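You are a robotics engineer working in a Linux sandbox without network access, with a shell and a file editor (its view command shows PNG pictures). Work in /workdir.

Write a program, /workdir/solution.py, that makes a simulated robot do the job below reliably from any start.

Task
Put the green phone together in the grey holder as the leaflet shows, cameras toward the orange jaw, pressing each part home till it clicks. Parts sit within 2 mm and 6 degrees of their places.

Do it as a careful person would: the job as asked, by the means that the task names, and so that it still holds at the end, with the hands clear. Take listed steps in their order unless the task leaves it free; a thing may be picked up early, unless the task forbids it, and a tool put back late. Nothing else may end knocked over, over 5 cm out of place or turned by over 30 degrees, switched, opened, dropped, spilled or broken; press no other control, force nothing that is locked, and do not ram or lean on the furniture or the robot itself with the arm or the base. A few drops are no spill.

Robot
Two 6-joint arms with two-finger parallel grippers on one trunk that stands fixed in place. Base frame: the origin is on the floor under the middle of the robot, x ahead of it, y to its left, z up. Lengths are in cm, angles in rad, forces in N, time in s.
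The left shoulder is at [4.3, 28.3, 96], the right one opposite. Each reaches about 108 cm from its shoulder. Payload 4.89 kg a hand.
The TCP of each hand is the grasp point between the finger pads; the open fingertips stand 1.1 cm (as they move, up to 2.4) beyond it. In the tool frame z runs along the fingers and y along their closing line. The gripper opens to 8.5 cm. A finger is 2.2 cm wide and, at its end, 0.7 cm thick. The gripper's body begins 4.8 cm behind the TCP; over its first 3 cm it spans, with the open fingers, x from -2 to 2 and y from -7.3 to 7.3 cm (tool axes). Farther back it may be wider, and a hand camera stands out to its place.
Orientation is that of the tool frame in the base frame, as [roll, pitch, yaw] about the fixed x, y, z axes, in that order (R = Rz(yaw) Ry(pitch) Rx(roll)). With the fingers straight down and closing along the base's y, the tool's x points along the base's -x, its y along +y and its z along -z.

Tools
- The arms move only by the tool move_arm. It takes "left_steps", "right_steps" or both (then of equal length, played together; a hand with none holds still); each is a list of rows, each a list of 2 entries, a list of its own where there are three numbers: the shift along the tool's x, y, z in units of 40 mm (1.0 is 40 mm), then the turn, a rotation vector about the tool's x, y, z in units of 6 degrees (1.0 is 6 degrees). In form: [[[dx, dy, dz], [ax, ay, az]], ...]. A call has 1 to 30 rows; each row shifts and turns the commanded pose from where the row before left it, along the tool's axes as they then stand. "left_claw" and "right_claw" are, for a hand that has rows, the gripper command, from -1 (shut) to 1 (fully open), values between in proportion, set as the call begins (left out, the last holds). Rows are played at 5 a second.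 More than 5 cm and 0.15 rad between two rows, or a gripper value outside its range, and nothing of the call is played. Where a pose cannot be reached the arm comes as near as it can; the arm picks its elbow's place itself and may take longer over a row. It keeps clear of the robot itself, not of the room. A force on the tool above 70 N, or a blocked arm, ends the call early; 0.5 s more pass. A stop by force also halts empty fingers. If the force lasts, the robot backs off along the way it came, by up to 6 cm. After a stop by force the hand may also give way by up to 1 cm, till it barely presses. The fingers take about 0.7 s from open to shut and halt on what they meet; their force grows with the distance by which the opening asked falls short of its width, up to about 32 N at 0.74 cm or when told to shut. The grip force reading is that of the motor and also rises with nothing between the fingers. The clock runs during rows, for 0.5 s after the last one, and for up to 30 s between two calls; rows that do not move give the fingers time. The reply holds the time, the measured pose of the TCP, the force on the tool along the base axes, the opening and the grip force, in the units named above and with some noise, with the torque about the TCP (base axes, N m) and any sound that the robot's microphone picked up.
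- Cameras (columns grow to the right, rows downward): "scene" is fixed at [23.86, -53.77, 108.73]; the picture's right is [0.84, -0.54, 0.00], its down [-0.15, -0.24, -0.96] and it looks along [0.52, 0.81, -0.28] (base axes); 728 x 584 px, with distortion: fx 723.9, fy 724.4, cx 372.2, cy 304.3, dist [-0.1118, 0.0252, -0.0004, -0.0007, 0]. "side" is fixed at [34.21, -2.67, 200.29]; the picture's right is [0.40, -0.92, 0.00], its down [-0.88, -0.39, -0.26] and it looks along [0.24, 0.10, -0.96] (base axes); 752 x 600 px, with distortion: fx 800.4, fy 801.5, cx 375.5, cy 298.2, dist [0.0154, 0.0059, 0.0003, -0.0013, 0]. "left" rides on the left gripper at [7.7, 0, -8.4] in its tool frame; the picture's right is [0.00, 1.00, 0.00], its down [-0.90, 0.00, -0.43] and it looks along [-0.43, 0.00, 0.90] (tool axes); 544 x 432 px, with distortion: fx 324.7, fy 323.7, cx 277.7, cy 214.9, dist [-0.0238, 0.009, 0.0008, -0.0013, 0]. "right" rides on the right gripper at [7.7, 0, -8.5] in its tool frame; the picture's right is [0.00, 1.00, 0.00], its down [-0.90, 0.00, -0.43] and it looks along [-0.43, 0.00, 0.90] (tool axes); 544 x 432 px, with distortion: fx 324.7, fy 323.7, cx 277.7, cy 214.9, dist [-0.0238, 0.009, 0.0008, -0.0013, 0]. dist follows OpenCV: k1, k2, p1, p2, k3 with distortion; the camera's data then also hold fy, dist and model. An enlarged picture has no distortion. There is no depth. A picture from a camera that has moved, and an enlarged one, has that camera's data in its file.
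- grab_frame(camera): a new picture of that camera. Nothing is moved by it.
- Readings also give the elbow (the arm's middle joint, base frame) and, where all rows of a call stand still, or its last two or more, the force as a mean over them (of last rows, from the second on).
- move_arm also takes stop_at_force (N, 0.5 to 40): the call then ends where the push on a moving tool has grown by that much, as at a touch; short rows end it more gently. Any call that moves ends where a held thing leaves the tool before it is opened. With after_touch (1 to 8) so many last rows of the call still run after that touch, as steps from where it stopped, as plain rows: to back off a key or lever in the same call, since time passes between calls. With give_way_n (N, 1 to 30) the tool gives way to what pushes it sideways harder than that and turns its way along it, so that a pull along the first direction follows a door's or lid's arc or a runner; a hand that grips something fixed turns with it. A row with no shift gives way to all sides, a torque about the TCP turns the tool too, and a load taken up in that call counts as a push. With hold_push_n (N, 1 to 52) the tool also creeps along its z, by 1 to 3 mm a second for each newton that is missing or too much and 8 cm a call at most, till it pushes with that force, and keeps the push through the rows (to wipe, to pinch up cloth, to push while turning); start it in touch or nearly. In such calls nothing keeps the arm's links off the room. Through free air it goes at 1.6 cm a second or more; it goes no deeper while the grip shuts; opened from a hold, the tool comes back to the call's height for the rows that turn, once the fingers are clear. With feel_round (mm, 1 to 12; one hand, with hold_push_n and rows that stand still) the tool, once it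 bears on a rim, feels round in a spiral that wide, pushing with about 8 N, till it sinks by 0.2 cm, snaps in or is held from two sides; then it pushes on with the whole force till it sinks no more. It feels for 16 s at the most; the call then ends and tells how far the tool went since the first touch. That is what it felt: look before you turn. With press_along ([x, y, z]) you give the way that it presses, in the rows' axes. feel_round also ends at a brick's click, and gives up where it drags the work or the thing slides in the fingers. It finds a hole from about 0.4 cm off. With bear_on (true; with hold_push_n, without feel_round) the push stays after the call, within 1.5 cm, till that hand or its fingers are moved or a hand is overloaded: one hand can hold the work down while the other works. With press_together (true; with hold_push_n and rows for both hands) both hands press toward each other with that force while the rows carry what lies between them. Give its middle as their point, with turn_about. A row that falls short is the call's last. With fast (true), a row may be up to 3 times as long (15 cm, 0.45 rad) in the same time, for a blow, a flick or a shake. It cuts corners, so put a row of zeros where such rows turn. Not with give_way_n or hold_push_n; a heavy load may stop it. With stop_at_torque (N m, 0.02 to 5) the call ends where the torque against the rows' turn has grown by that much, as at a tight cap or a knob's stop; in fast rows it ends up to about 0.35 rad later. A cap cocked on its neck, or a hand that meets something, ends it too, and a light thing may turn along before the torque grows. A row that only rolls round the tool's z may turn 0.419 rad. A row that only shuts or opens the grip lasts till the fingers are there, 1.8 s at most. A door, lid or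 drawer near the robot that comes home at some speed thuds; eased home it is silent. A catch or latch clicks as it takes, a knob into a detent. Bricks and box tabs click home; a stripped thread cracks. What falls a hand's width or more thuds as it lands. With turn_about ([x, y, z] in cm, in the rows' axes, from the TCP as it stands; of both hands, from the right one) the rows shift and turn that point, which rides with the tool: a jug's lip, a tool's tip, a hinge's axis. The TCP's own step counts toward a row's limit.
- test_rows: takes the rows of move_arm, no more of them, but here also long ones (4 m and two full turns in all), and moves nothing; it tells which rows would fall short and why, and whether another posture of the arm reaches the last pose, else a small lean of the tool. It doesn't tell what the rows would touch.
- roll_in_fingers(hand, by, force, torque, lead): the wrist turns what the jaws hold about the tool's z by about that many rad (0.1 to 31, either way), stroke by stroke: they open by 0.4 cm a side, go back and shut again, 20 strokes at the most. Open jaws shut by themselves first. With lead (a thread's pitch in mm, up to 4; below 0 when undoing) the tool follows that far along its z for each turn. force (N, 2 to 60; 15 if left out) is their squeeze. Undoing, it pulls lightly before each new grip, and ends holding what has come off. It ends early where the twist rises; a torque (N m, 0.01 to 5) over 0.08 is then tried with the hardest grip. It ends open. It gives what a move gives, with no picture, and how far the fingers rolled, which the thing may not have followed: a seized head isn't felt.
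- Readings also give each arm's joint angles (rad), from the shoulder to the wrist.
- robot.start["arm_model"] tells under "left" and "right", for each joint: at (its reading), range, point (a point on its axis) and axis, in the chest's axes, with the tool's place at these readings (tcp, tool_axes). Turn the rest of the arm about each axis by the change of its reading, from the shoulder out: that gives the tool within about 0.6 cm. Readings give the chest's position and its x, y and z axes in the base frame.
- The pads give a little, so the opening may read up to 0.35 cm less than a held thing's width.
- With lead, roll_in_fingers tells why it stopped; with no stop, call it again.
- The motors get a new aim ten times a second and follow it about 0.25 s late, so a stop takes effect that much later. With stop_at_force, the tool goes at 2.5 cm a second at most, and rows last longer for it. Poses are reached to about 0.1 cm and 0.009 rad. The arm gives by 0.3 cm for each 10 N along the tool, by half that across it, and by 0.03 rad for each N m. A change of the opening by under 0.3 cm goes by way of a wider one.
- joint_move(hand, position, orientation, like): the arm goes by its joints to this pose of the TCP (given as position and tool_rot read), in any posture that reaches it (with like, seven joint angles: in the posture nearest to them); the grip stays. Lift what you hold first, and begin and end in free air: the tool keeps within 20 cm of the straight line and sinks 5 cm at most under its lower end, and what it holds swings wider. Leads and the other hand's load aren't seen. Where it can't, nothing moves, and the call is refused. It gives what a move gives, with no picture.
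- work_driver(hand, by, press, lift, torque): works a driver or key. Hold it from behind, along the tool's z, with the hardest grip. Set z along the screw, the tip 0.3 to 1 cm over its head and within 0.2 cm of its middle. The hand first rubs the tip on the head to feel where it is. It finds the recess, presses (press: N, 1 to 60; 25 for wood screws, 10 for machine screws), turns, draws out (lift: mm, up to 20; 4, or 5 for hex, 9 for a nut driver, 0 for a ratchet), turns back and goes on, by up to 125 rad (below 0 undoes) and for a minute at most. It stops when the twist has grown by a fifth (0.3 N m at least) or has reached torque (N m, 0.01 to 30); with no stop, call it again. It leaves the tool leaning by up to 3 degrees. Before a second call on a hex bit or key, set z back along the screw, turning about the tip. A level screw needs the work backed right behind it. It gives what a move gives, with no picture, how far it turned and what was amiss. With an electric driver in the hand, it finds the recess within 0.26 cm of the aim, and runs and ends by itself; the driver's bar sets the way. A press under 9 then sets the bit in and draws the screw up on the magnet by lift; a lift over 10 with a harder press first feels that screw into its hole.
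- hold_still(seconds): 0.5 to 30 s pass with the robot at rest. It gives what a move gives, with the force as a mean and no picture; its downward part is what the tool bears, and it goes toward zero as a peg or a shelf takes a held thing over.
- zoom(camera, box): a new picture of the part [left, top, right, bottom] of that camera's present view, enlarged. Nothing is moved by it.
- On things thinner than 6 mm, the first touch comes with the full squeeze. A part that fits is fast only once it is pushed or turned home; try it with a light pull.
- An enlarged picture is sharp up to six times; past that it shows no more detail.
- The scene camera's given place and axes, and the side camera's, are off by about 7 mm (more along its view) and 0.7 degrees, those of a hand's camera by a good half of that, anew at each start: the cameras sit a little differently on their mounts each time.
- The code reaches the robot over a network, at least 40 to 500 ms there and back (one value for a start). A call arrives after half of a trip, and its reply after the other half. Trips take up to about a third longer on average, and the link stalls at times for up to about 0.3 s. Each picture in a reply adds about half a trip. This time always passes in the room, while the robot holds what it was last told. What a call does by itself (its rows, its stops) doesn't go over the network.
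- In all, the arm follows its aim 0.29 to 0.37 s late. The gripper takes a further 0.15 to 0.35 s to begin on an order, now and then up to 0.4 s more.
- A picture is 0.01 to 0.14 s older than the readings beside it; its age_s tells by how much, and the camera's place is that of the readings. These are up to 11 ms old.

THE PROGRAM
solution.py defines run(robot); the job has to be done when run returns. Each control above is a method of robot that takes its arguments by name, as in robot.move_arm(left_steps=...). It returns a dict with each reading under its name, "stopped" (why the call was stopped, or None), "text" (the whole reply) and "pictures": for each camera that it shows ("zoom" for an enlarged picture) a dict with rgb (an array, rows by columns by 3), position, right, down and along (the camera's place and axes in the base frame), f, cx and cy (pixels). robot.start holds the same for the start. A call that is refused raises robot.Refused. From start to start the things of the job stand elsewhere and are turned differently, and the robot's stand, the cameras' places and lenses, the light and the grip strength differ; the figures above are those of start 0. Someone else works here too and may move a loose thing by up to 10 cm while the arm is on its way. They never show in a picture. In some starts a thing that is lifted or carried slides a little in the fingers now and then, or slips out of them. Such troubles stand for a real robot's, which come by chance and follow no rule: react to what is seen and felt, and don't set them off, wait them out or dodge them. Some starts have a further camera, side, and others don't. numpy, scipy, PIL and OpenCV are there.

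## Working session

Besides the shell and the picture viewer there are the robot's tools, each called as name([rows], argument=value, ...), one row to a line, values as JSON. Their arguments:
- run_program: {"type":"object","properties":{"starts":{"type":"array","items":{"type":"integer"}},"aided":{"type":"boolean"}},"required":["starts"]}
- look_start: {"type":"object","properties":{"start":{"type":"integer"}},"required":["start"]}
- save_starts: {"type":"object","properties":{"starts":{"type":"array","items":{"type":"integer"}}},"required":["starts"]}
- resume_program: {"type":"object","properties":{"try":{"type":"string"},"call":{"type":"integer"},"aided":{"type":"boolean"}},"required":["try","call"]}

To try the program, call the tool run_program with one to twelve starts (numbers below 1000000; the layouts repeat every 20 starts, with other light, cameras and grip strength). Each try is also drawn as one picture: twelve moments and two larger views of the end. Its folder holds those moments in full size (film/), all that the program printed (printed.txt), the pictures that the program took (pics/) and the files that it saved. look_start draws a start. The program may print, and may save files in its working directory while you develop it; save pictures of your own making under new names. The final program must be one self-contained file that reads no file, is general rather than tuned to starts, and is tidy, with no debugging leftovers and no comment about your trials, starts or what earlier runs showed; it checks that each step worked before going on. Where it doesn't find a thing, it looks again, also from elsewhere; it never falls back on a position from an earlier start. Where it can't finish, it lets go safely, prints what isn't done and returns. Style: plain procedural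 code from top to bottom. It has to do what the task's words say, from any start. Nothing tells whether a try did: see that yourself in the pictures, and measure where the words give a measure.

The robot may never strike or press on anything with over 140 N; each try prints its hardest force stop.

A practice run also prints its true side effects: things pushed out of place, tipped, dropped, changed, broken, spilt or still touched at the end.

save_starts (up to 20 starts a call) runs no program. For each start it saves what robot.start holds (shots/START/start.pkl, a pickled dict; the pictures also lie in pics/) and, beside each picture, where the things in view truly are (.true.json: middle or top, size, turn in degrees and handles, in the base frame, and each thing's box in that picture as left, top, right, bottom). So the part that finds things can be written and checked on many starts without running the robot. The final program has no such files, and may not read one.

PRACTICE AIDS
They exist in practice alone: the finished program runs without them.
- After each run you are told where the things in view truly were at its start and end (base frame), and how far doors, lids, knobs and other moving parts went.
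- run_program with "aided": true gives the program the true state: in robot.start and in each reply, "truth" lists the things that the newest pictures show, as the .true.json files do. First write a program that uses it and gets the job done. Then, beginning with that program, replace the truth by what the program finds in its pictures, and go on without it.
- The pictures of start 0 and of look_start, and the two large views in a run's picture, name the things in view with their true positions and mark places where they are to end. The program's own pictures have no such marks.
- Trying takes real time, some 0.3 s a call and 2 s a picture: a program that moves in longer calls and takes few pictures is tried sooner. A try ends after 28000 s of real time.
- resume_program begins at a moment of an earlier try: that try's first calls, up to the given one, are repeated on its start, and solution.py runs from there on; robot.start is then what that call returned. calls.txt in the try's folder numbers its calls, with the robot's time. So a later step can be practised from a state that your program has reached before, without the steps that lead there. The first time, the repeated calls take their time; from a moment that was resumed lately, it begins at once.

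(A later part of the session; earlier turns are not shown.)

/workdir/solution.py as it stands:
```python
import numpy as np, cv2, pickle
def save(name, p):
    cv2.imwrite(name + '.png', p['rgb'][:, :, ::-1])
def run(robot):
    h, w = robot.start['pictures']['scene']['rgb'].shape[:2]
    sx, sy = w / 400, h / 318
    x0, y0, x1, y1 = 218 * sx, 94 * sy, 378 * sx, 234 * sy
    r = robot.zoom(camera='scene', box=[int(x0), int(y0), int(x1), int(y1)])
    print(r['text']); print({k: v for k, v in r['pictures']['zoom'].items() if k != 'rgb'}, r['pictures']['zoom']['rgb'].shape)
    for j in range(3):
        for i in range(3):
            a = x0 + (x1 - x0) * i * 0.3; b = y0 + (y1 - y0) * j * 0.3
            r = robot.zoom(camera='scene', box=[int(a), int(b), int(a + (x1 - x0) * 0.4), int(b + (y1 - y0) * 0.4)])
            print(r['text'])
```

View /workdir/my/leaf_a.png

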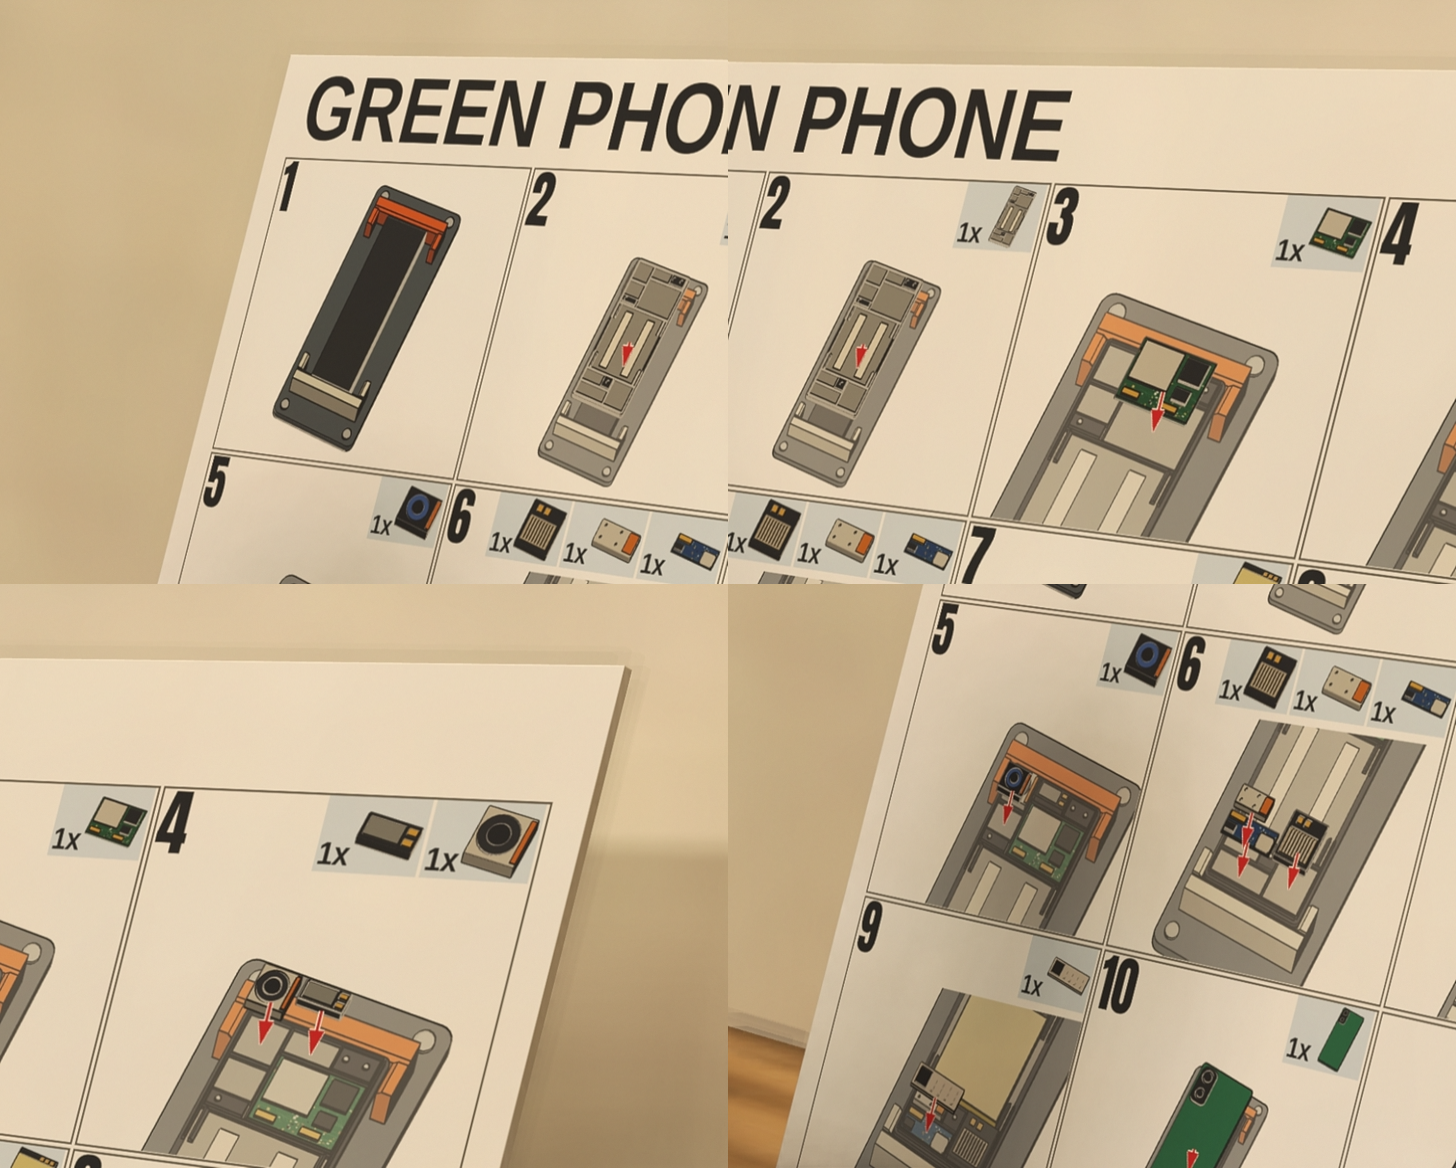

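View /workdir/my/leaf_b.png

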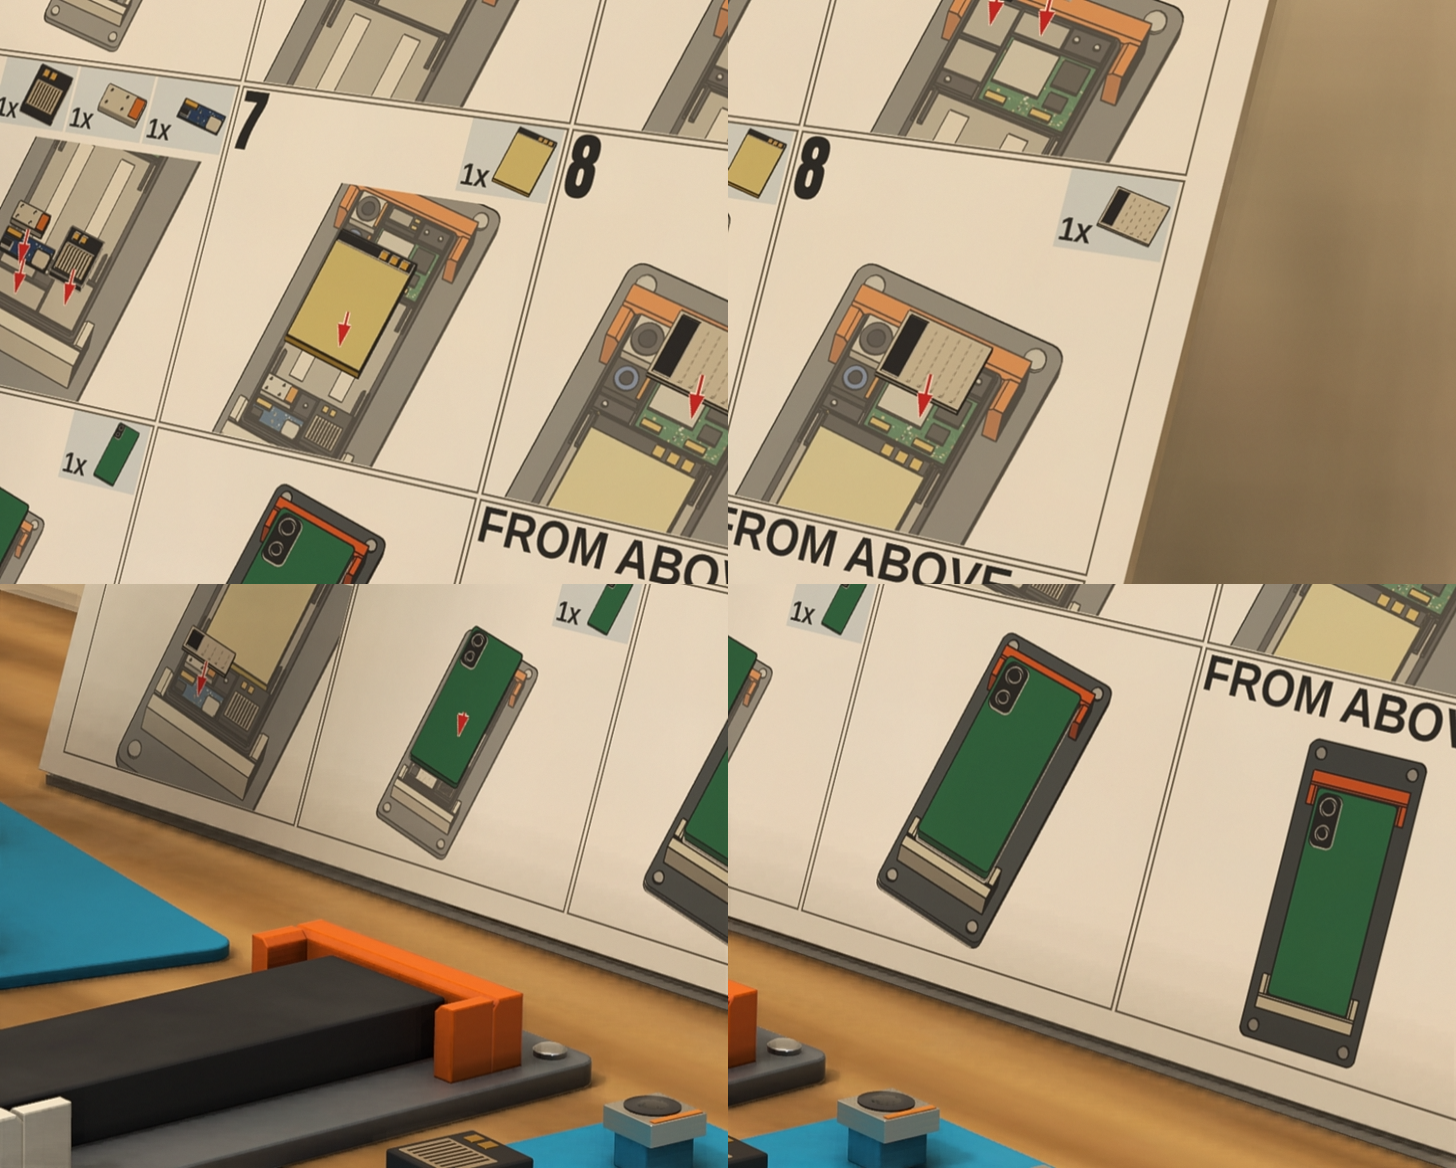

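View /workdir/runs/003_start2/film.png

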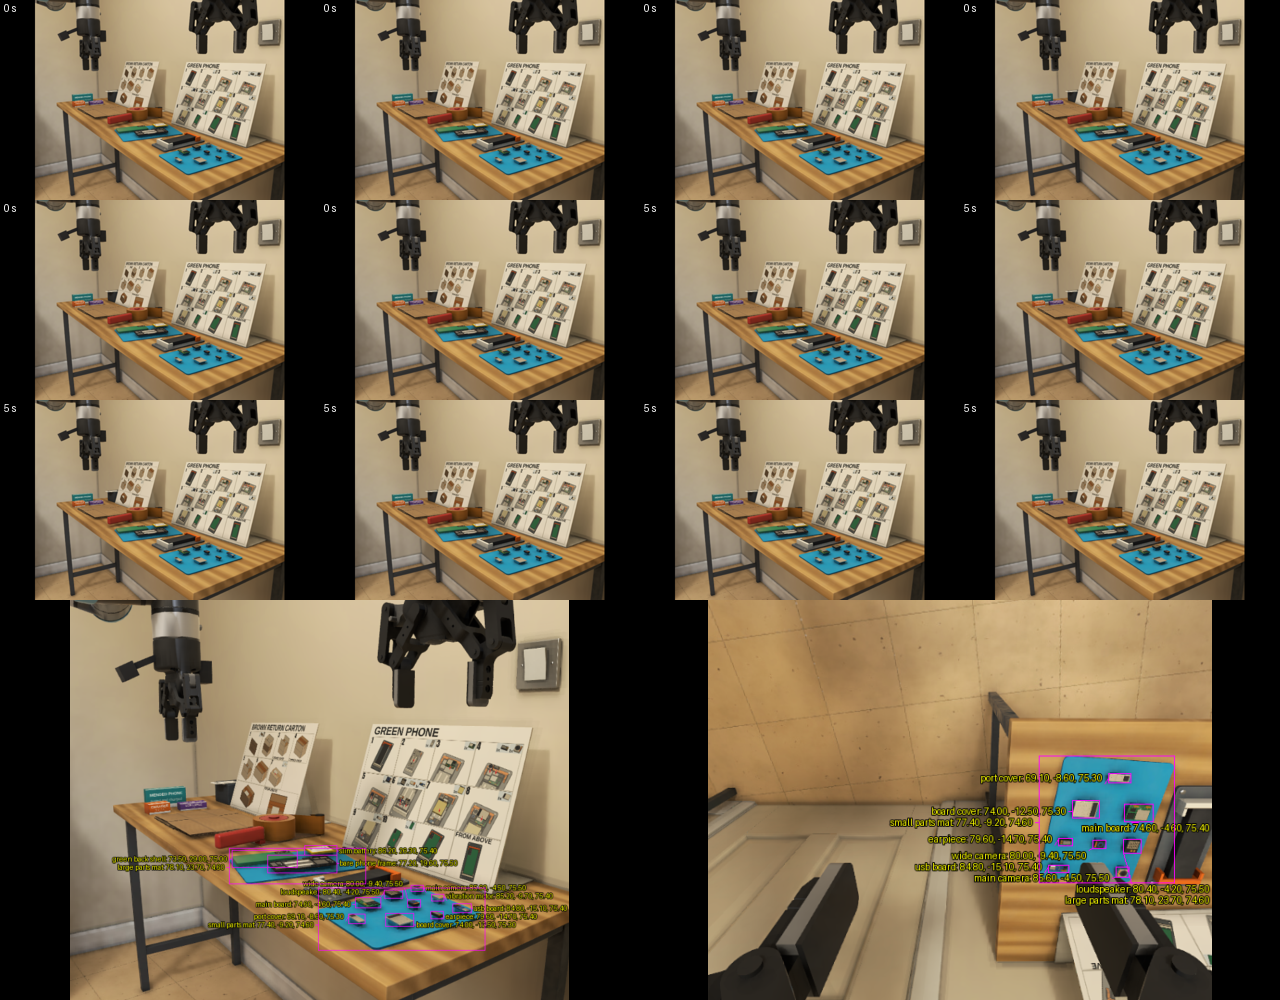

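```bash
cd /workdir; cat > lib0.py <<'EOF'
import numpy as np, cv2, pickle, time
from scipy.spatial.transform import Rotation as Rot
DOWN = np.diag([-1., 1., -1.])
def rz(a): return Rot.from_euler('z', a).as_matrix()
def ry(a): return Rot.from_euler('y', a).as_matrix()
def rx(a): return Rot.from_euler('x', a).as_matrix()
def pose(r, h): return np.array(r[h + '_position'], float), Rot.from_euler('xyz', r[h + '_tool_rot']).as_matrix()
def rows_between(p0, R0, p1, R1, step=3.0, turn=0.13):
    rv = Rot.from_matrix(R0.T @ R1).as_rotvec()
    n = max(1, int(np.ceil(max(np.linalg.norm(p1 - p0) / step, np.linalg.norm(rv) / turn))))
    rows = []; R = R0
    for i in range(n):
        rows.append([(R.T @ (p1 - p0) / n / 4).tolist(), (rv / n / np.radians(6)).tolist()])
        R = R @ Rot.from_rotvec(rv / n).as_matrix()
    return rows
ZERO = [[0, 0, 0], [0, 0, 0]]
S = {}
LOG = []
def go(robot, h, p, R, claw=None, still=1, step=3.0, **kw):
    p0, R0 = pose(S['r'], h)
    rows = rows_between(p0, R0, np.array(p, float), R, step) + [ZERO] * still
    a = {h + '_steps': rows}
    if claw is not None: a[h + '_claw'] = claw
    t = time.time()
    r = robot.move_arm(**a, **kw); S['r'] = r
    q, Q = pose(r, h)
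    print('go', h, np.round(p, 2), 'err', np.round(q - p, 3), np.round(Rot.from_matrix(Q @ R.T).as_rotvec(), 4), 't', r['time'], 'F', r[h + '_wrist_force'], 'open', r[h + '_opening'], r[h + '_grasp_force'], r['stopped'], list(r.get('pictures', {})), round(time.time() - t, 1))
    return r
def proj(pic, P):
    d = np.atleast_2d(P) - pic['position']
    z = d @ pic['along']
    return np.c_[pic['cx'] + pic['f'] * (d @ pic['right']) / z, pic['cy'] + pic['f'] * (d @ pic['down']) / z]
def zoom_at(robot, h, P, size, tag):
    p, R = pose(S['r'], h)
    c = dict(position=p + R @ [7.7, 0, -8.4], right=R @ [0, 1, 0], down=R @ [-0.902, 0, -0.4316], along=R @ [-0.4316, 0, 0.902], f=324.7, cx=277.7, cy=214.9)
    u, v = proj(c, P)[0]
    w = max(91, size * 324.7 / ((np.array(P) - c['position']) @ c['along'])); w = min(w, 543); hh = w * 432 / 544
    l = np.clip(u - w / 2, 0, 544 - w); t = np.clip(v - hh / 2, 0, 432 - hh)
    z = robot.zoom(camera=h, box=[int(l), int(t), int(l + w), int(t + hh)])
    pic = z['pictures']['zoom']
    LOG.append(dict(tag=tag, pic=pic, pose=(p, R), hand=h, truth=z.get('truth')))
    return pic
def dump(): pickle.dump(LOG, open('log.pkl', 'wb'))
EOF
cat > exp1.py <<'EOF'
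def run(robot):
    S['r'] = robot.start
    print(robot.start['truth'])
    T = {t['name']: t for t in robot.start['truth']}
    F = np.array(T['bare phone frame']['centre'])
    r = go(robot, 'left', F + [0, 0, 12], DOWN)
    print(r['text']); print(r.keys())
    r = go(robot, 'left', F + [0, 0, 12], DOWN)
    Rv = ry(np.radians(25.57)) @ DOWN   # camera straight down
    def over(P, d):
        return np.array(P) + [0, 0, d] - Rv @ [7.7, 0, -8.4]
    go(robot, 'left', over(F, 20), Rv)
    for dx in (-4.4, 0, 4.4):
        go(robot, 'left', over(F + [dx, 0, 0], 19), Rv)
        zoom_at(robot, 'left', F + [dx, 0, 0], 7, 'frame')
    B = np.array(T['slim battery']['centre'])
    go(robot, 'left', over(B, 20), Rv); zoom_at(robot, 'left', B, 9, 'battery')
    B = np.array(T['green back shell']['centre'])
    go(robot, 'left', over(B, 22), Rv); zoom_at(robot, 'left', B, 18, 'shell')
    H = np.array([66.5, -2, 76])
    go(robot, 'left', over(H, 24), Rv); zoom_at(robot, 'left', H, 26, 'holder')
    for dx in (-6, 6):
        go(robot, 'left', over(H + [dx, 0, 0], 21), Rv); zoom_at(robot, 'left', H + [dx, 0, 0], 11, 'holder')
    go(robot, 'left', [60, 22, 100], DOWN)
    for n in ['main board', 'main camera', 'earpiece', 'wide camera', 'usb board', 'vibration motor', 'loudspeaker', 'board cover', 'port cover']:
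        B = np.array(T[n]['centre'])
        go(robot, 'right', over(B, 19), Rv); zoom_at(robot, 'right', B, 4, n)
    dump()
EOF
cat lib0.py exp1.py > solution.py
```

```text
(no output)
```

run_program(starts=[1], aided=true)

```text
start 1: the program ran to its end; ended at 38 s after 38 calls; force stops 0; side effects: none; picture: runs/004_start1/film.png
truly, at the start (base frame, cm): bare phone frame middle [68.1, 12.0, 75.5], turned -90.0 degrees; main board middle [62.9, -13.8, 75.4], turned -92.0 degrees; main camera middle [73.9, -13.4, 75.5], turned -92.0 degrees; earpiece middle [68.3, -23.8, 75.4], turned -92.0 degrees; wide camera middle [68.5, -18.4, 75.5], turned -92.0 degrees; usb board middle [73.5, -24.0, 75.4], turned -92.0 degrees; vibration motor middle [73.7, -18.6, 75.4], turned -92.0 degrees; loudspeaker middle [68.7, -13.2, 75.5], turned -92.0 degrees; slim battery middle [75.4, 20.5, 75.4], turned -90.0 degrees; board cover middle [62.6, -21.8, 75.3], turned -92.0 degrees; port cover middle [57.6, -18.0, 75.3], turned -92.0 degrees; green back shell middle [62.4, 20.4, 75.0], turned -90.0 degrees; small parts mat middle [65.9, -18.3, 74.6], turned -92.0 degrees; large parts mat middle [68.1, 16.2, 74.6], turned -90.0 degrees; red tape gun middle [72.4, 40.4, 76.9], turned 10.0 degrees; green phone leaflet middle [90.8, 4.2, 88.5], turned -86.0 degrees
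truly, at the end (base frame, cm): bare phone frame middle [68.1, 12.0, 75.5], turned -90.0 degrees; main board middle [62.9, -13.8, 75.4], turned -92.0 degrees; main camera middle [73.9, -13.4, 75.5], turned -92.0 degrees; earpiece middle [68.3, -23.8, 75.4], turned -92.0 degrees; wide camera middle [68.5, -18.4, 75.5], turned -92.0 degrees; usb board middle [73.5, -24.0, 75.4], turned -92.0 degrees; vibration motor middle [73.7, -18.6, 75.4], turned -92.0 degrees; loudspeaker middle [68.7, -13.2, 75.5], turned -92.0 degrees; slim battery middle [75.4, 20.5, 75.4], turned -90.0 degrees; board cover middle [62.6, -21.8, 75.3], turned -92.0 degrees; port cover middle [57.6, -18.0, 75.3], turned -92.0 degrees; green back shell middle [62.4, 20.4, 75.0], turned -90.0 degrees; small parts mat middle [65.9, -18.3, 74.6], turned -92.0 degrees; large parts mat middle [68.1, 16.2, 74.6], turned -90.0 degrees; red tape gun middle [72.4, 40.4, 76.9], turned 10.0 degrees; green phone leaflet middle [90.8, 4.2, 88.5], turned -86.0 degrees
truly, parts that move: light switch rocker turns from -7 (shut) to 7 (open) degrees: 7 at the start, 7 to 7 on the way, 7 at the end
  0.03   0.101] [ 0.0004  0.0027 -0.0018] t 5.3 F [-0.4, 0.0, 0.1] open 8.53 0.0 None [] 1.8
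go left [67.02 12.   83.6 ] err [ 0.07  -0.03   0.061] [ 0.0004  0.0007 -0.0018] t 6.6 F [0.5, 1.1, -0.3] open 8.53 0.1 None [] 2.4
go left [71.42 12.   83.6 ] err [-0.02   0.09   0.021] [ 0.0004  0.0007 -0.0018] t 8.0 F [0.0, 0.2, 0.5] open 8.53 0.0 None [] 1.4
go left [75.82 12.   83.6 ] err [-0.02   0.01   0.081] [-0.0014 -0.0063  0.0053] t 9.4 F [-1.2, -0.4, -0.9] open 8.53 0.0 None [] 1.5
go left [78.72 20.5  84.5 ] err [-0.05  -0.1    0.021] [-0.0014  0.0037 -0.0009] t 11.1 F [-1.1, -0.8, 0.3] open 8.53 0.0 None [] 1.9
go left [65.72 20.4  86.1 ] err [ 0.04   0.05  -0.099] [-0.0005 -0.0013 -0.0013] t 13.1 F [0.3, -1.1, 0.5] open 8.53 0.1 None [] 1.9
go left [69.82 -2.   89.1 ] err [-0.04  -0.15   0.021] [-0.0005 -0.0013 -0.0013] t 15.7 F [-0.2, 0.9, -0.5] open 8.53 0.0 None [] 2.6
go left [63.82 -2.   86.1 ] err [0.05  0.05  0.131] [-0.0005  0.0017  0.0068] t 17.3 F [-0.2, 0.6, -0.4] open 8.53 0.0 None [] 1.4
go left [75.82 -2.   86.1 ] err [-1.23   0.21  -0.009] [-0.0014 -0.0063 -0.0009] t 19.0 F [-0.1, 0.5, -0.3] open 8.53 0.0 None [] 1.9
go left [ 60  22 100] err [ 0.05 -0.01 -0.14] [ 0.0016  0.003  -0.0016] t 22.3 F [0.3, -0.4, -0.4] open 8.53 0.1 None [] 3.5
go right [ 66.22 -13.8   83.5 ] err [-0.09   0.13  -0.009] [0.0005 0.0037 0.0013] t 25.2 F [0.0, 0.6, 0.1] open 8.53 0.0 None [] 3.6
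go right [ 77.22 -13.4   83.6 ] err [-0.    -0.11  -0.139] [0.0005 0.0037 0.0013] t 26.9 F [-0.4, 0.3, -0.8] open 8.53 0.0 None [] 2.2
go right [ 71.62 -23.8   83.5 ] err [ 0.04  -0.14   0.111] [-0.0015 -0.0053 -0.0059] t 28.7 F [-0.5, -0.3, -0.1] open 8.53 0.0 None [] 2.0
go right [ 71.82 -18.4   83.6 ] err [-0.05   0.12  -0.099] [-0.0023 -0.0043  0.0027] t 30.1 F [0.3, 0.5, 1.6] open 8.53 0.1 None [] 1.7
go right [ 76.82 -24.    83.5 ] err [-0.08  -0.09   0.151] [-0.0005  0.0037  0.0018] t 31.6 F [-0.3, 0.5, 0.0] open 8.53 0.0 None [] 1.2
go right [ 77.02 -18.6   83.5 ] err [0.01  0.09  0.081] [ 0.005   0.0007 -0.006 ] t 33.0 F [0.4, 0.1, -0.5] open 8.53 0.0 None [] 1.0
go right [ 72.02 -13.2   83.6 ] err [ 0.09  -0.01  -0.019] [0.0014 0.0007 0.0049] t 34.6 F [-0.9, 0.3, 0.4] open 8.53 0.0 None [] 1.4
go right [ 65.92 -21.8   83.4 ] err [ 0.03   0.01  -0.039] [0.0032 0.0007 0.004 ] t 36.3 F [-0.8, 0.2, 0.5] open 8.53 0.0 None [] 1.8
go right [ 60.92 -18.    83.4 ] err [-0.06   0.04   0.051] [-0.0069 -0.0013 -0.0033] t 37.9 F [-0.7, 0.1, 0.3] open 8.53 0.1 None [] 1.7
```

```bash
cd /workdir; cat runs/004_start1/printed.txt | head -40 | cut -c1-1500; ls runs/004_start1 runs/004_start1/pics
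```

```text
[{'name': 'bare phone frame', 'centre': [68.1, 12.0, 75.5], 'size': [5.8, 13.0, 0.6], 'yaw': -90.0, 'tilt': 0, 'foot_top_z': [75.2, 75.8]}, {'name': 'main board', 'centre': [62.9, -13.8, 75.4], 'size': [3.4, 2.6, 0.3], 'yaw': -92.0, 'tilt': 0, 'foot_top_z': [75.2, 75.5]}, {'name': 'main camera', 'centre': [73.9, -13.4, 75.5], 'size': [1.5, 1.5, 0.6], 'yaw': -92.0, 'tilt': 0, 'foot_top_z': [75.2, 75.8]}, {'name': 'earpiece', 'centre': [68.3, -23.8, 75.4], 'size': [1.8, 0.9, 0.5], 'yaw': -92.0, 'tilt': 0, 'foot_top_z': [75.2, 75.7]}, {'name': 'wide camera', 'centre': [68.5, -18.4, 75.5], 'size': [1.5, 1.3, 0.5], 'yaw': -92.0, 'tilt': 0, 'foot_top_z': [75.2, 75.7]}, {'name': 'usb board', 'centre': [73.5, -24.0, 75.4], 'size': [3.0, 1.1, 0.3], 'yaw': -92.0, 'tilt': 0, 'foot_top_z': [75.2, 75.5]}, {'name': 'vibration motor', 'centre': [73.7, -18.6, 75.4], 'size': [2.0, 1.0, 0.4], 'yaw': -92.0, 'tilt': 0, 'foot_top_z': [75.2, 75.6]}, {'name': 'loudspeaker', 'centre': [68.7, -13.2, 75.5], 'size': [2.0, 2.3, 0.5], 'yaw': -92.0, 'tilt': 0, 'foot_top_z': [75.2, 75.7]}, {'name': 'slim battery', 'centre': [75.4, 20.5, 75.4], 'size': [4.5, 6.0, 0.5], 'yaw': -90.0, 'tilt': 0, 'foot_top_z': [75.2, 75.7]}, {'name': 'board cover', 'centre': [62.6, -21.8, 75.3], 'size': [3.4, 2.6, 0.2], 'yaw': -92.0, 'tilt': 0, 'foot_top_z': [75.2, 75.4]}, {'name': 'port cover', 'centre': [57.6, -18.0, 75.3], 'size': [3.0, 1.1, 0.2], 'yaw': -92.0, 'tilt': 0, 'foot_top_z': [75.2, 75.4]}, {'name': 'green back sh
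go left [68.1 12.  87.5] err [ 0.19 -0.14 -0.25] [ 0.0006 -0.     -0.0004] t 2.5 F [-0.5, 0.3, -0.4] open 8.53 0.0 None [] 2.8
time: 2.5
left_position: [68.29, 11.86, 87.25]
left_tool_rot: [3.141, 0.0, -3.142]
left_wrist_force: [-0.5, 0.3, -0.4]
left_ft_torque: [-0.01, 0.0, 0.01]
left_opening: 8.53
left_grasp_force: 0.0
left_joint angles: [0.257, 0.599, 0.0, 1.496, 2.094, 1.571, 0.255]
left_elbow: [29.05, 35.27, 131.14]
right_position: [62.61, -36.69, 101.77]
right_tool_rot: [-3.138, 0.002, -3.141]
right_wrist_force: [-0.8, 0.4, -0.6]
right_ft_torque: [-0.01, 0.02, 0.02]
right_opening: 8.53
right_grasp_force: 0.1
right_joint angles: [-0.143, 0.187, 0.0, 1.691, 1.878, 1.573, -0.143]
right_elbow: [14.14, -42.4, 137.81]
left joints allow a turn about the tool's z of: [3.316, -2.793]
chest position: [-0.0, -0.01, 96.0]
chest axes: [[1.0, -0.0001, 0.0], [0.0001, 1.0, 0.0], [0.0, 0.0, 1.0]]
dict_keys(['stopped', 'text', 'time', 'left_position', 'left_tool_rot', 'left_wrist_force', 'left_ft_torque', 'left_opening', 'left_grasp_force', 'left_joint angles', 'left_elbow', 'right_position', 'right_tool_rot', 'right_wrist_force', 'right_ft_torque', 'right_opening', 'right_grasp_force', 'right_joint angles', 'right_elbow', "left joints allow a turn about the tool's z of", 'chest position', 'chest axes', 'truth', 'pictures'])
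go left [68.1 12.  87.5] err [-0.11  0.06  0.07] [ 0.0006 -0.     -0.0004] t 3.6 F [-0.9, 0.0, -0.3] open 8.53 0.0 None [] 1.1
go left [71.42 12.   84.6 ] err [-0.07   0.03   0.101] [ 0.0004  0.0027 -0.0018] t 5.3 F [-0.4, 0.0, 0.1] open 8.53 0.0 None [] 1.8
go left [67.02 12.   83.6 ] err [ 0.07  -0.03   0.061] [ 0.0004  0.0007 -0.0018] t 6.6 F [0.5, 1.1, -0.3] open 8.53 0.1 None [] 2.4
go left [71.42 12.   83.6 ] err [-0.02   0.09   0.021] [ 0.0004  0.0007 -0.0018] t 8.0 F [0.0, 0.2, 0.5] open 8.53 0.0 None [] 1.4
go left [75.82 12.   83.6 ] err [-0.02   0.01   0.081] [-0.0014 -0.0063  0.0053] t 9.4 F [-1.2, -0.4, -0.9] open 8.53 0.0 None [] 1.5
go left [78.72 20.5  84.5 ] err [-0.05  -0.1    0.021] [-0.0014  0.0037 -0.0009] t 11.1 F [-1.1, -0.8, 0.3] open 8.53 0.0 None [] 1.9
go left [65.72 20.4  86.1 ] err [ 0.04   0.05  -0.099] [-0.0005 -0.0013 -0.0013] t 13.1 F [0.3, -1.1, 0.5] open 8.53 0.1 None [] 1.9
go left [69.82 -2.   89.1 ] err [-0.04  -0.15   0.021] [-0.0005 -0.0013 -0.0013] t 15.7 F [-0.2, 0.9, -0.5] open 8.53 0.0 None [] 2.6
go left [63.82 -2.   86.1 ] err [0.05  0.05  0.131] [-0.0005  0.0017  0.0068] t 17.3 F [-0.2, 0.6, -0.4] open 8.53 0.0 None [] 1.4
go left [75.82 -2.   86.1 ] err [-1.23   0.21  -0.009] [-0.0014 -0.0063 -0.0009] t 19.0 F [-0.1, 0.5, -0.3] open 8.53 0.0 None [] 1.9
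go left [ 60  22 100] err [ 0.05 -0.01 -0.14] [ 0.0016  0.003  -0.0016] t 22.3 F [0.3, -0.4, -0.4] open 8.53 0.1 None [] 3.5
go right [ 66.22 -13.8   83.5 ] err [-0.09   0.13  -0.009] [0.0005 0.0037 0.0013] t 25.2 F [0.0, 0.6, 0.1] open 8.53 0.0 None [] 3.6
go right [ 77.22 -13.4   83.6 ] err [-0.    -0.11  -0.139] [0.0005 0.0037 0.0013] t 26.9 F [-0.4, 0.3, -0.8] open 8.53 0.0 None [] 2.2
go right [ 71.62 -23.8   83.5 ] err [ 0.04  -0.14   0.111] [-0.0015 -0.0053 -0.0059] t 28.7 F [-0.5, -0.3, -0.1] open 8.53 0.0 None [] 2.0
go right [ 71.82 -18.4   83.6 ] err [-0.05   0.12  -0.099] [-0.0023 -0.0043  0.0027] t 30.1 F [0.3, 0.5, 1.6] open 8.53 0.1 None [] 1.7
go right [ 76.82 -24.    83.5 ] err [-0.08  -0.09   0.151] [-0.0005  0.0037  0.0018] t 31.6 F [-0.3, 0.5, 0.0] open 8.53 0.0 None [] 1.2
go right [ 77.02 -18.6   83.5 ] err [0.01  0.09  0.081] [ 0.005   0.0007 -0.006 ] t 33.0 F [0.4, 0.1, -0.5] open 8.53 0.0 None [] 1.0
runs/004_start1:
calls.txt
film
film.png
log.pkl
pics
printed.txt
solution.py

runs/004_start1/pics:
000_left.json
000_left.png
000_right.json
000_right.png
000_scene.json
000_scene.png
000_side.json
000_side.png
006_zoom.json
006_zoom.png
008_zoom.json
008_zoom.png
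010_zoom.json
010_zoom.png
013_zoom.json
013_zoom.png
015_zoom.json
015_zoom.png
017_zoom.json
017_zoom.png
020_zoom.json
020_zoom.png
022_zoom.json
022_zoom.png
026_zoom.json
026_zoom.png
028_zoom.json
028_zoom.png
031_zoom.json
031_zoom.png
033_zoom.json
033_zoom.png
035_zoom.json
035_zoom.png
037_zoom.json
037_zoom.png
040_zoom.json
040_zoom.png
042_zoom.json
042_zoom.png
044_zoom.json
044_zoom.png
```

```bash
cd /workdir; cat > mont.py <<'EOF'
import sys, cv2, numpy as np, glob
def mont(files, out, cols=3, size=(544,432), rot=False):
    ims=[]
    for f in files:
        im=cv2.imread(f) if isinstance(f,str) else f
        if rot: im=im[::-1,::-1]
        im=cv2.resize(im,size,interpolation=cv2.INTER_AREA if im.shape[1]>size[0] else cv2.INTER_CUBIC).copy()
        if isinstance(f,str): cv2.putText(im,f.split('/')[-1][:-4],(4,14),0,0.5,(0,0,255),1)
        ims.append(im)
    while len(ims)%cols: ims.append(np.zeros_like(ims[0]))
    cv2.imwrite(out,np.vstack([np.hstack(ims[i:i+cols]) for i in range(0,len(ims),cols)]))
if __name__=='__main__':
    mont(sys.argv[4:],sys.argv[1],int(sys.argv[2]),(int(sys.argv[3]),int(int(sys.argv[3])*432/544)))
EOF
python3 -c "
from mont import *
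fs=sorted(glob.glob('runs/004_start1/pics/*zoom.png'))
mont(fs[:8],'my/m1.png',3,rot=True); mont(fs[8:],'my/m2.png',3,rot=True)"
```

```text
(no output)
```

View /workdir/my/m1.png

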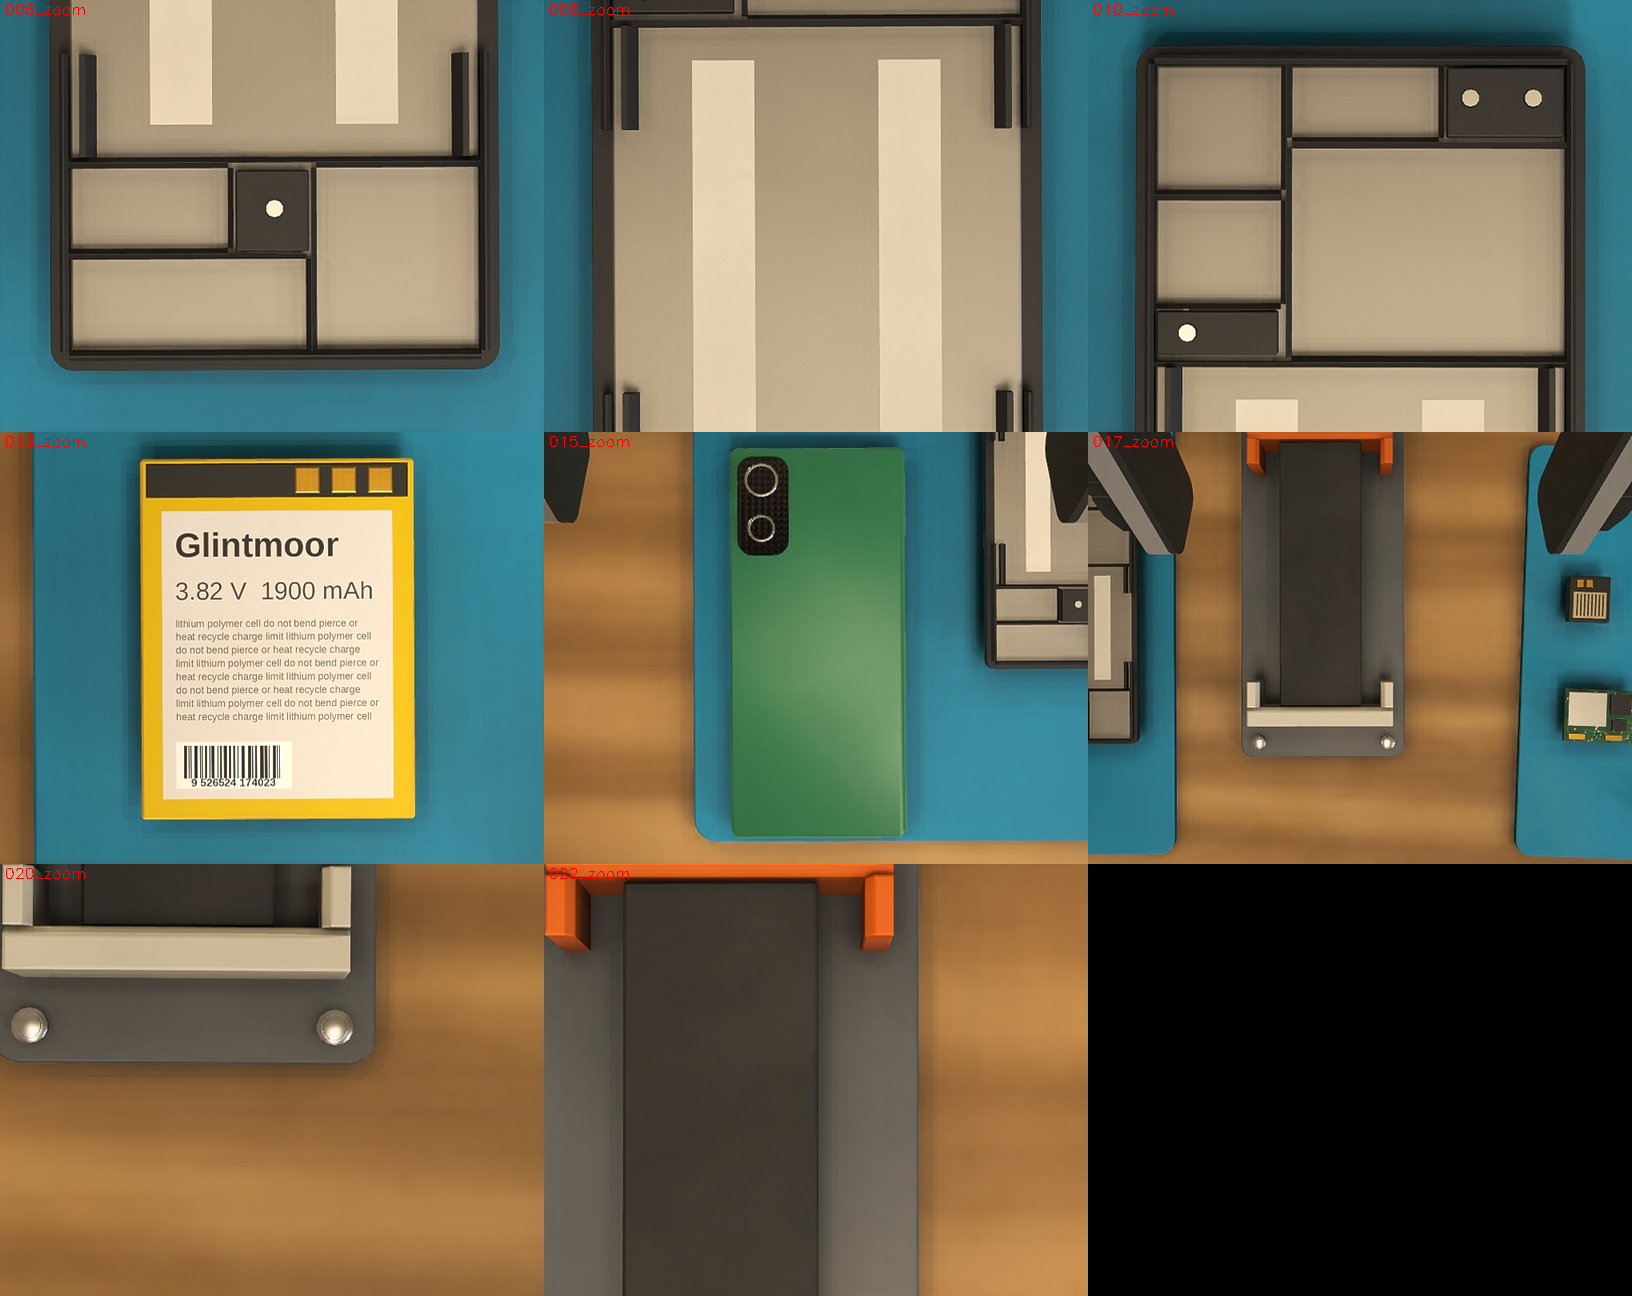

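View /workdir/my/m2.png

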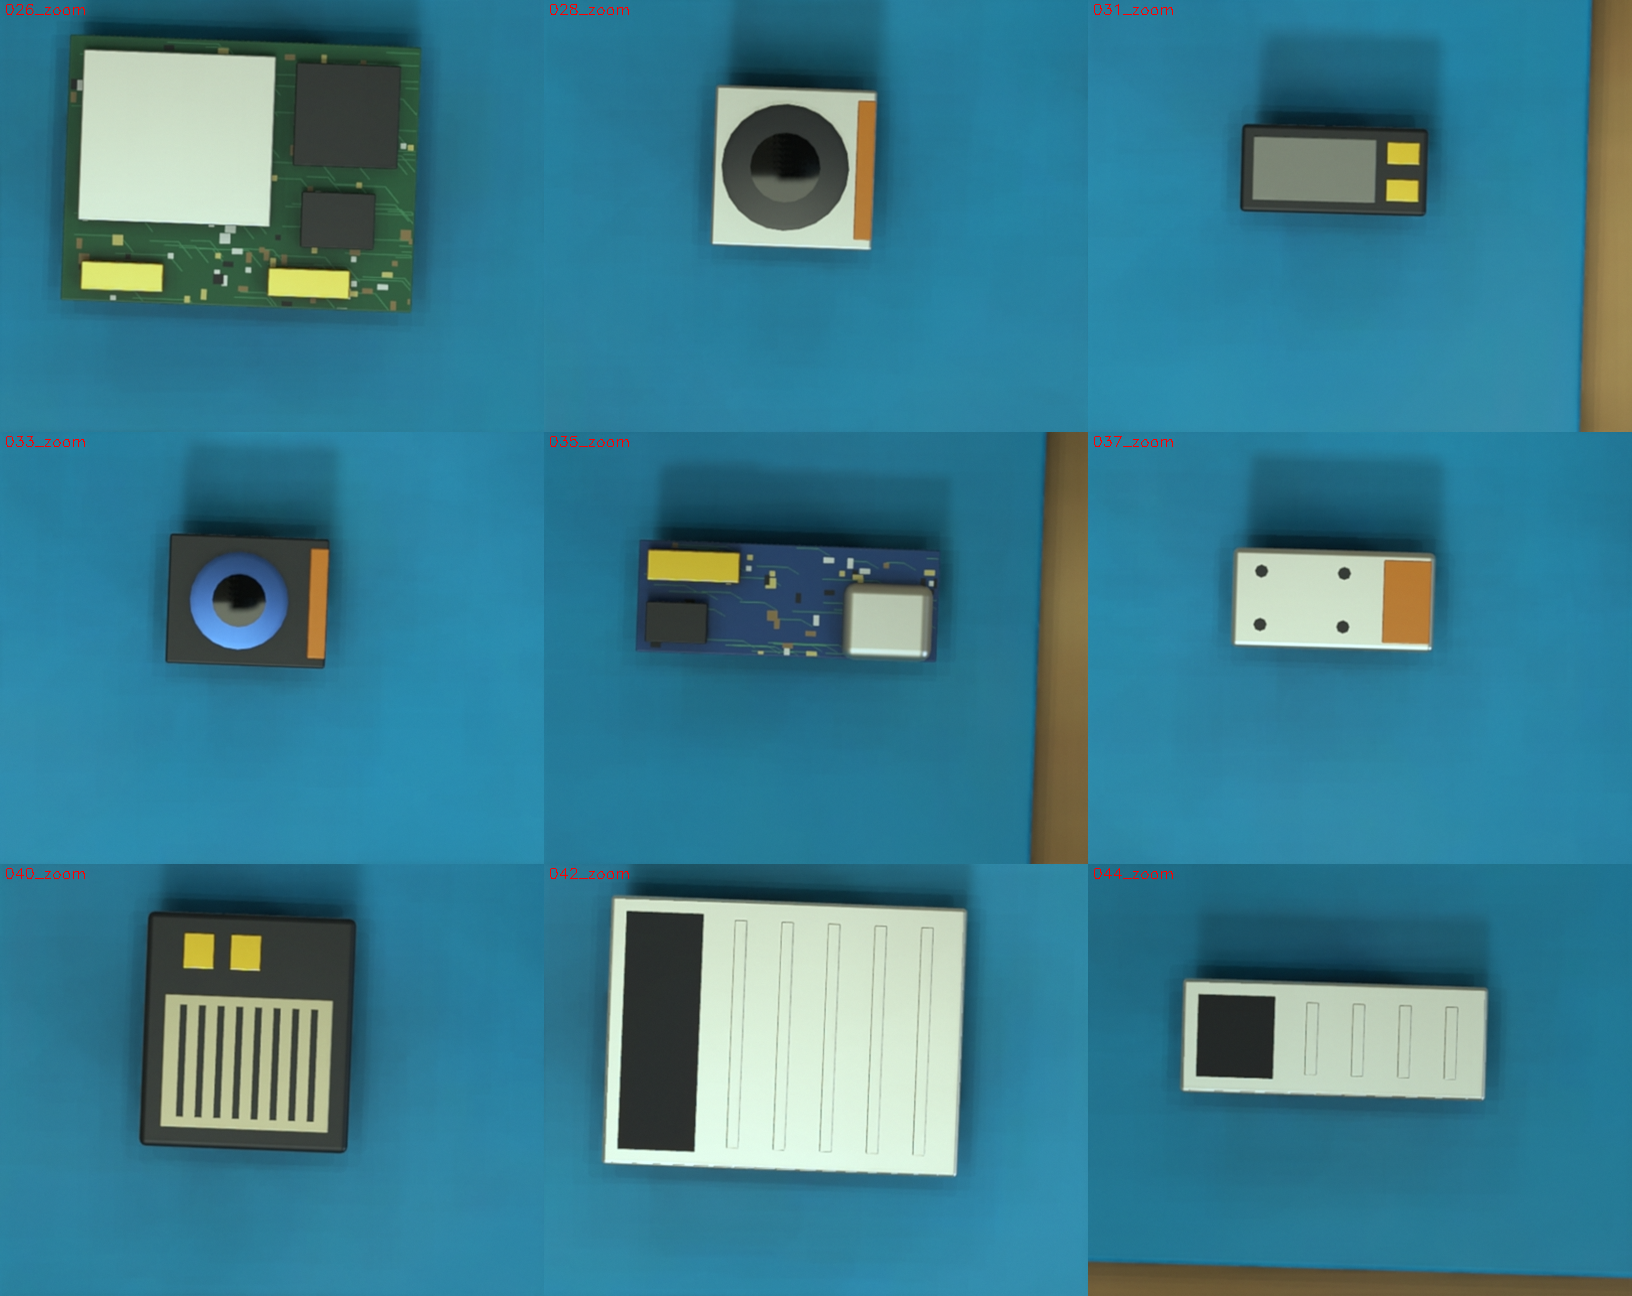

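```bash
cd /workdir; cat > lib1.py <<'EOF'
import numpy as np, cv2, pickle, time
from scipy.spatial.transform import Rotation as Rot
np.set_printoptions(suppress=True, linewidth=200)
DOWN = np.diag([-1., 1., -1.])
def rz(a): return Rot.from_euler('z', a, degrees=True).as_matrix()
def ry(a): return Rot.from_euler('y', a, degrees=True).as_matrix()
def rx(a): return Rot.from_euler('x', a, degrees=True).as_matrix()
def pose(r, h): return np.array(r[h + '_position'], float), Rot.from_euler('xyz', r[h + '_tool_rot']).as_matrix()
def rows_between(p0, R0, p1, R1, step=3.0, turn=0.13):
    rv = Rot.from_matrix(R0.T @ R1).as_rotvec()
    n = max(1, int(np.ceil(max(np.linalg.norm(p1 - p0) / step, np.linalg.norm(rv) / turn))))
    rows = []; R = R0
    for i in range(n):
        rows.append([(R.T @ (p1 - p0) / n / 4).tolist(), (rv / n / np.radians(6)).tolist()])
        R = R @ Rot.from_rotvec(rv / n).as_matrix()
    return rows
ZERO = [[0, 0, 0], [0, 0, 0]]
S = {}
LOG = []
CMD = {}
def init(robot):
    S['r'] = robot.start
    for h in ('left', 'right'): CMD[h] = pose(robot.start, h)
def go(robot, h, p, R, claw=None, still=1, step=3.0, quiet=False, **kw):
    p0, R0 = CMD[h]; p = np.array(p, float)
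    rows = rows_between(p0, R0, p, R, step) + [ZERO] * still
    a = {h + '_steps': rows}
    if claw is not None: a[h + '_claw'] = claw
    r = robot.move_arm(**a, **kw); S['r'] = r
    q, Q = pose(r, h)
    CMD[h] = (p, R) if not r['stopped'] else (q, R)
    if not quiet: print('go', h[0], np.round(p, 2), 'at', q, 'err', np.round(q - p, 3), np.round(Rot.from_matrix(Q @ R.T).as_rotvec(), 4), 't', r['time'], 'F', r[h + '_wrist_force'], 'open', r[h + '_opening'], r[h + '_grasp_force'], r['stopped'], r.get('sound', ''))
    return r
def proj(pic, P):
    d = np.atleast_2d(P) - pic['position']
    z = d @ pic['along']
    return np.c_[pic['cx'] + pic['f'] * (d @ pic['right']) / z, pic['cy'] + pic['f'] * (d @ pic['down']) / z]
def zoom_at(robot, h, P, size, tag):
    if h in ('left', 'right'):
        p, R = pose(S['r'], h)
        c = dict(position=p + R @ [7.7, 0, -8.4], right=R @ [0, 1, 0], down=R @ [-0.902, 0, -0.4316], along=R @ [-0.4316, 0, 0.902], f=324.7, cx=277.7, cy=214.9)
        W, H = 544, 432
    else:
        c = robot.start['pictures'][h] if 'scene' not in S else S['scene']; H, W = c['rgb'].shape[:2]
    u, v = proj(c, P)[0]
    w = max(W / 6 + 1, size * c['f'] / ((np.array(P) - c['position']) @ c['along'])); w = min(w, W - 1); hh = w * H / W
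    l = np.clip(u - w / 2, 0, W - w); t = np.clip(v - hh / 2, 0, H - hh)
    z = robot.zoom(camera=h, box=[int(l), int(t), int(l + w), int(t + hh)])
    pic = z['pictures']['zoom']
    LOG.append(dict(tag=tag, pic=pic, read={k: v for k, v in S['r'].items() if k not in ('pictures', 'truth')}, hand=h, truth=z.get('truth')))
    return pic
def dump(): pickle.dump(LOG, open('log.pkl', 'wb'))
def aim(P, R, d):
    """tool place at which the camera's axis meets P at distance d"""
    return np.array(P) - R @ ([7.7, 0, -8.4] + d * np.array([-0.4316, 0, 0.902]))
EOF
cat > exp2.py <<'EOF'
def run(robot):
    init(robot)
    T = {t['name']: t for t in robot.start['truth']}
    F = np.array(T['bare phone frame']['centre'])
    h = 'left'
    P = np.array([66., -4., 90])
    go(robot, 'right', [55, -40, 100], DOWN)
    go(robot, h, P, DOWN)
    for i in range(3): go(robot, h, P, DOWN, still=0)
    for d in ([0.03,0,0],[0.03,0,0],[0.03,0,0],[-0.03,0,0],[-0.03,0,0],[-0.03,0,0],[0,0.03,0],[0,0.03,0],[0,0.03,0],[0,-0.03,0],[0,-0.03,0],[0,-0.03,0],[0,0,-0.03],[0,0,-0.03],[0,0,-0.03],[0,0,0.03],[0,0,0.03],[0,0,-1],[0,0,-1],[0,0,-1],[0,0,3],[1,0,0],[-1,0,0],[0,1,0],[0,-1,0]):
        P = P + d
        go(robot, h, P, DOWN)
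    # views of the frame
    for yaw, pitch, roll in ((0,0,0),(0,25,0),(45,0,0),(85,0,0),(-45,0,0),(-85,0,0),(0,-20,0),(0,15,25),(0,15,-25)):
        R = rz(yaw) @ ry(pitch) @ rx(roll) @ DOWN
        go(robot, h, aim(F, R, 21), R, still=3)
        for dx in (-4, 4): zoom_at(robot, h, F + [dx, 0, 0], 9, 'frame')
    H = np.array([68.3, -3.0, 76])
    for yaw, pitch, roll in ((0,0,0),(0,25,0),(60,0,0),(-60,0,0),(0,-20,0),(0,15,25),(0,15,-25)):
        R = rz(yaw) @ ry(pitch) @ rx(roll) @ DOWN
        go(robot, h, aim(H, R, 22), R, still=3)
        for dx in (-7, 7): zoom_at(robot, h, H + [dx, 0, 0], 11, 'holder')
    # fingertips on the table
    go(robot, h, [54, 5, 85], DOWN)
    for c in (1, 0.6, 0.3, 0, -0.3, -0.6, -0.8, -1):
        go(robot, h, [54, 5, 77.2], DOWN, claw=c, still=5)
        zoom_at(robot, h, [54, 5, 75.2], 12, 'fingers')
        r = go(robot, h, [54, 5, 74.5], DOWN, step=0.1, still=0, stop_at_force=3)
        r = robot.hold_still(seconds=0.5); print('   hold', c, r[h+'_opening'], r[h+'_position'], r[h+'_wrist_force'])
    print(r['text'])
    go(robot, h, [54, 5, 85], DOWN)
    dump()
EOF
cat lib1.py exp2.py > solution.py
```

```text
(no output)
```

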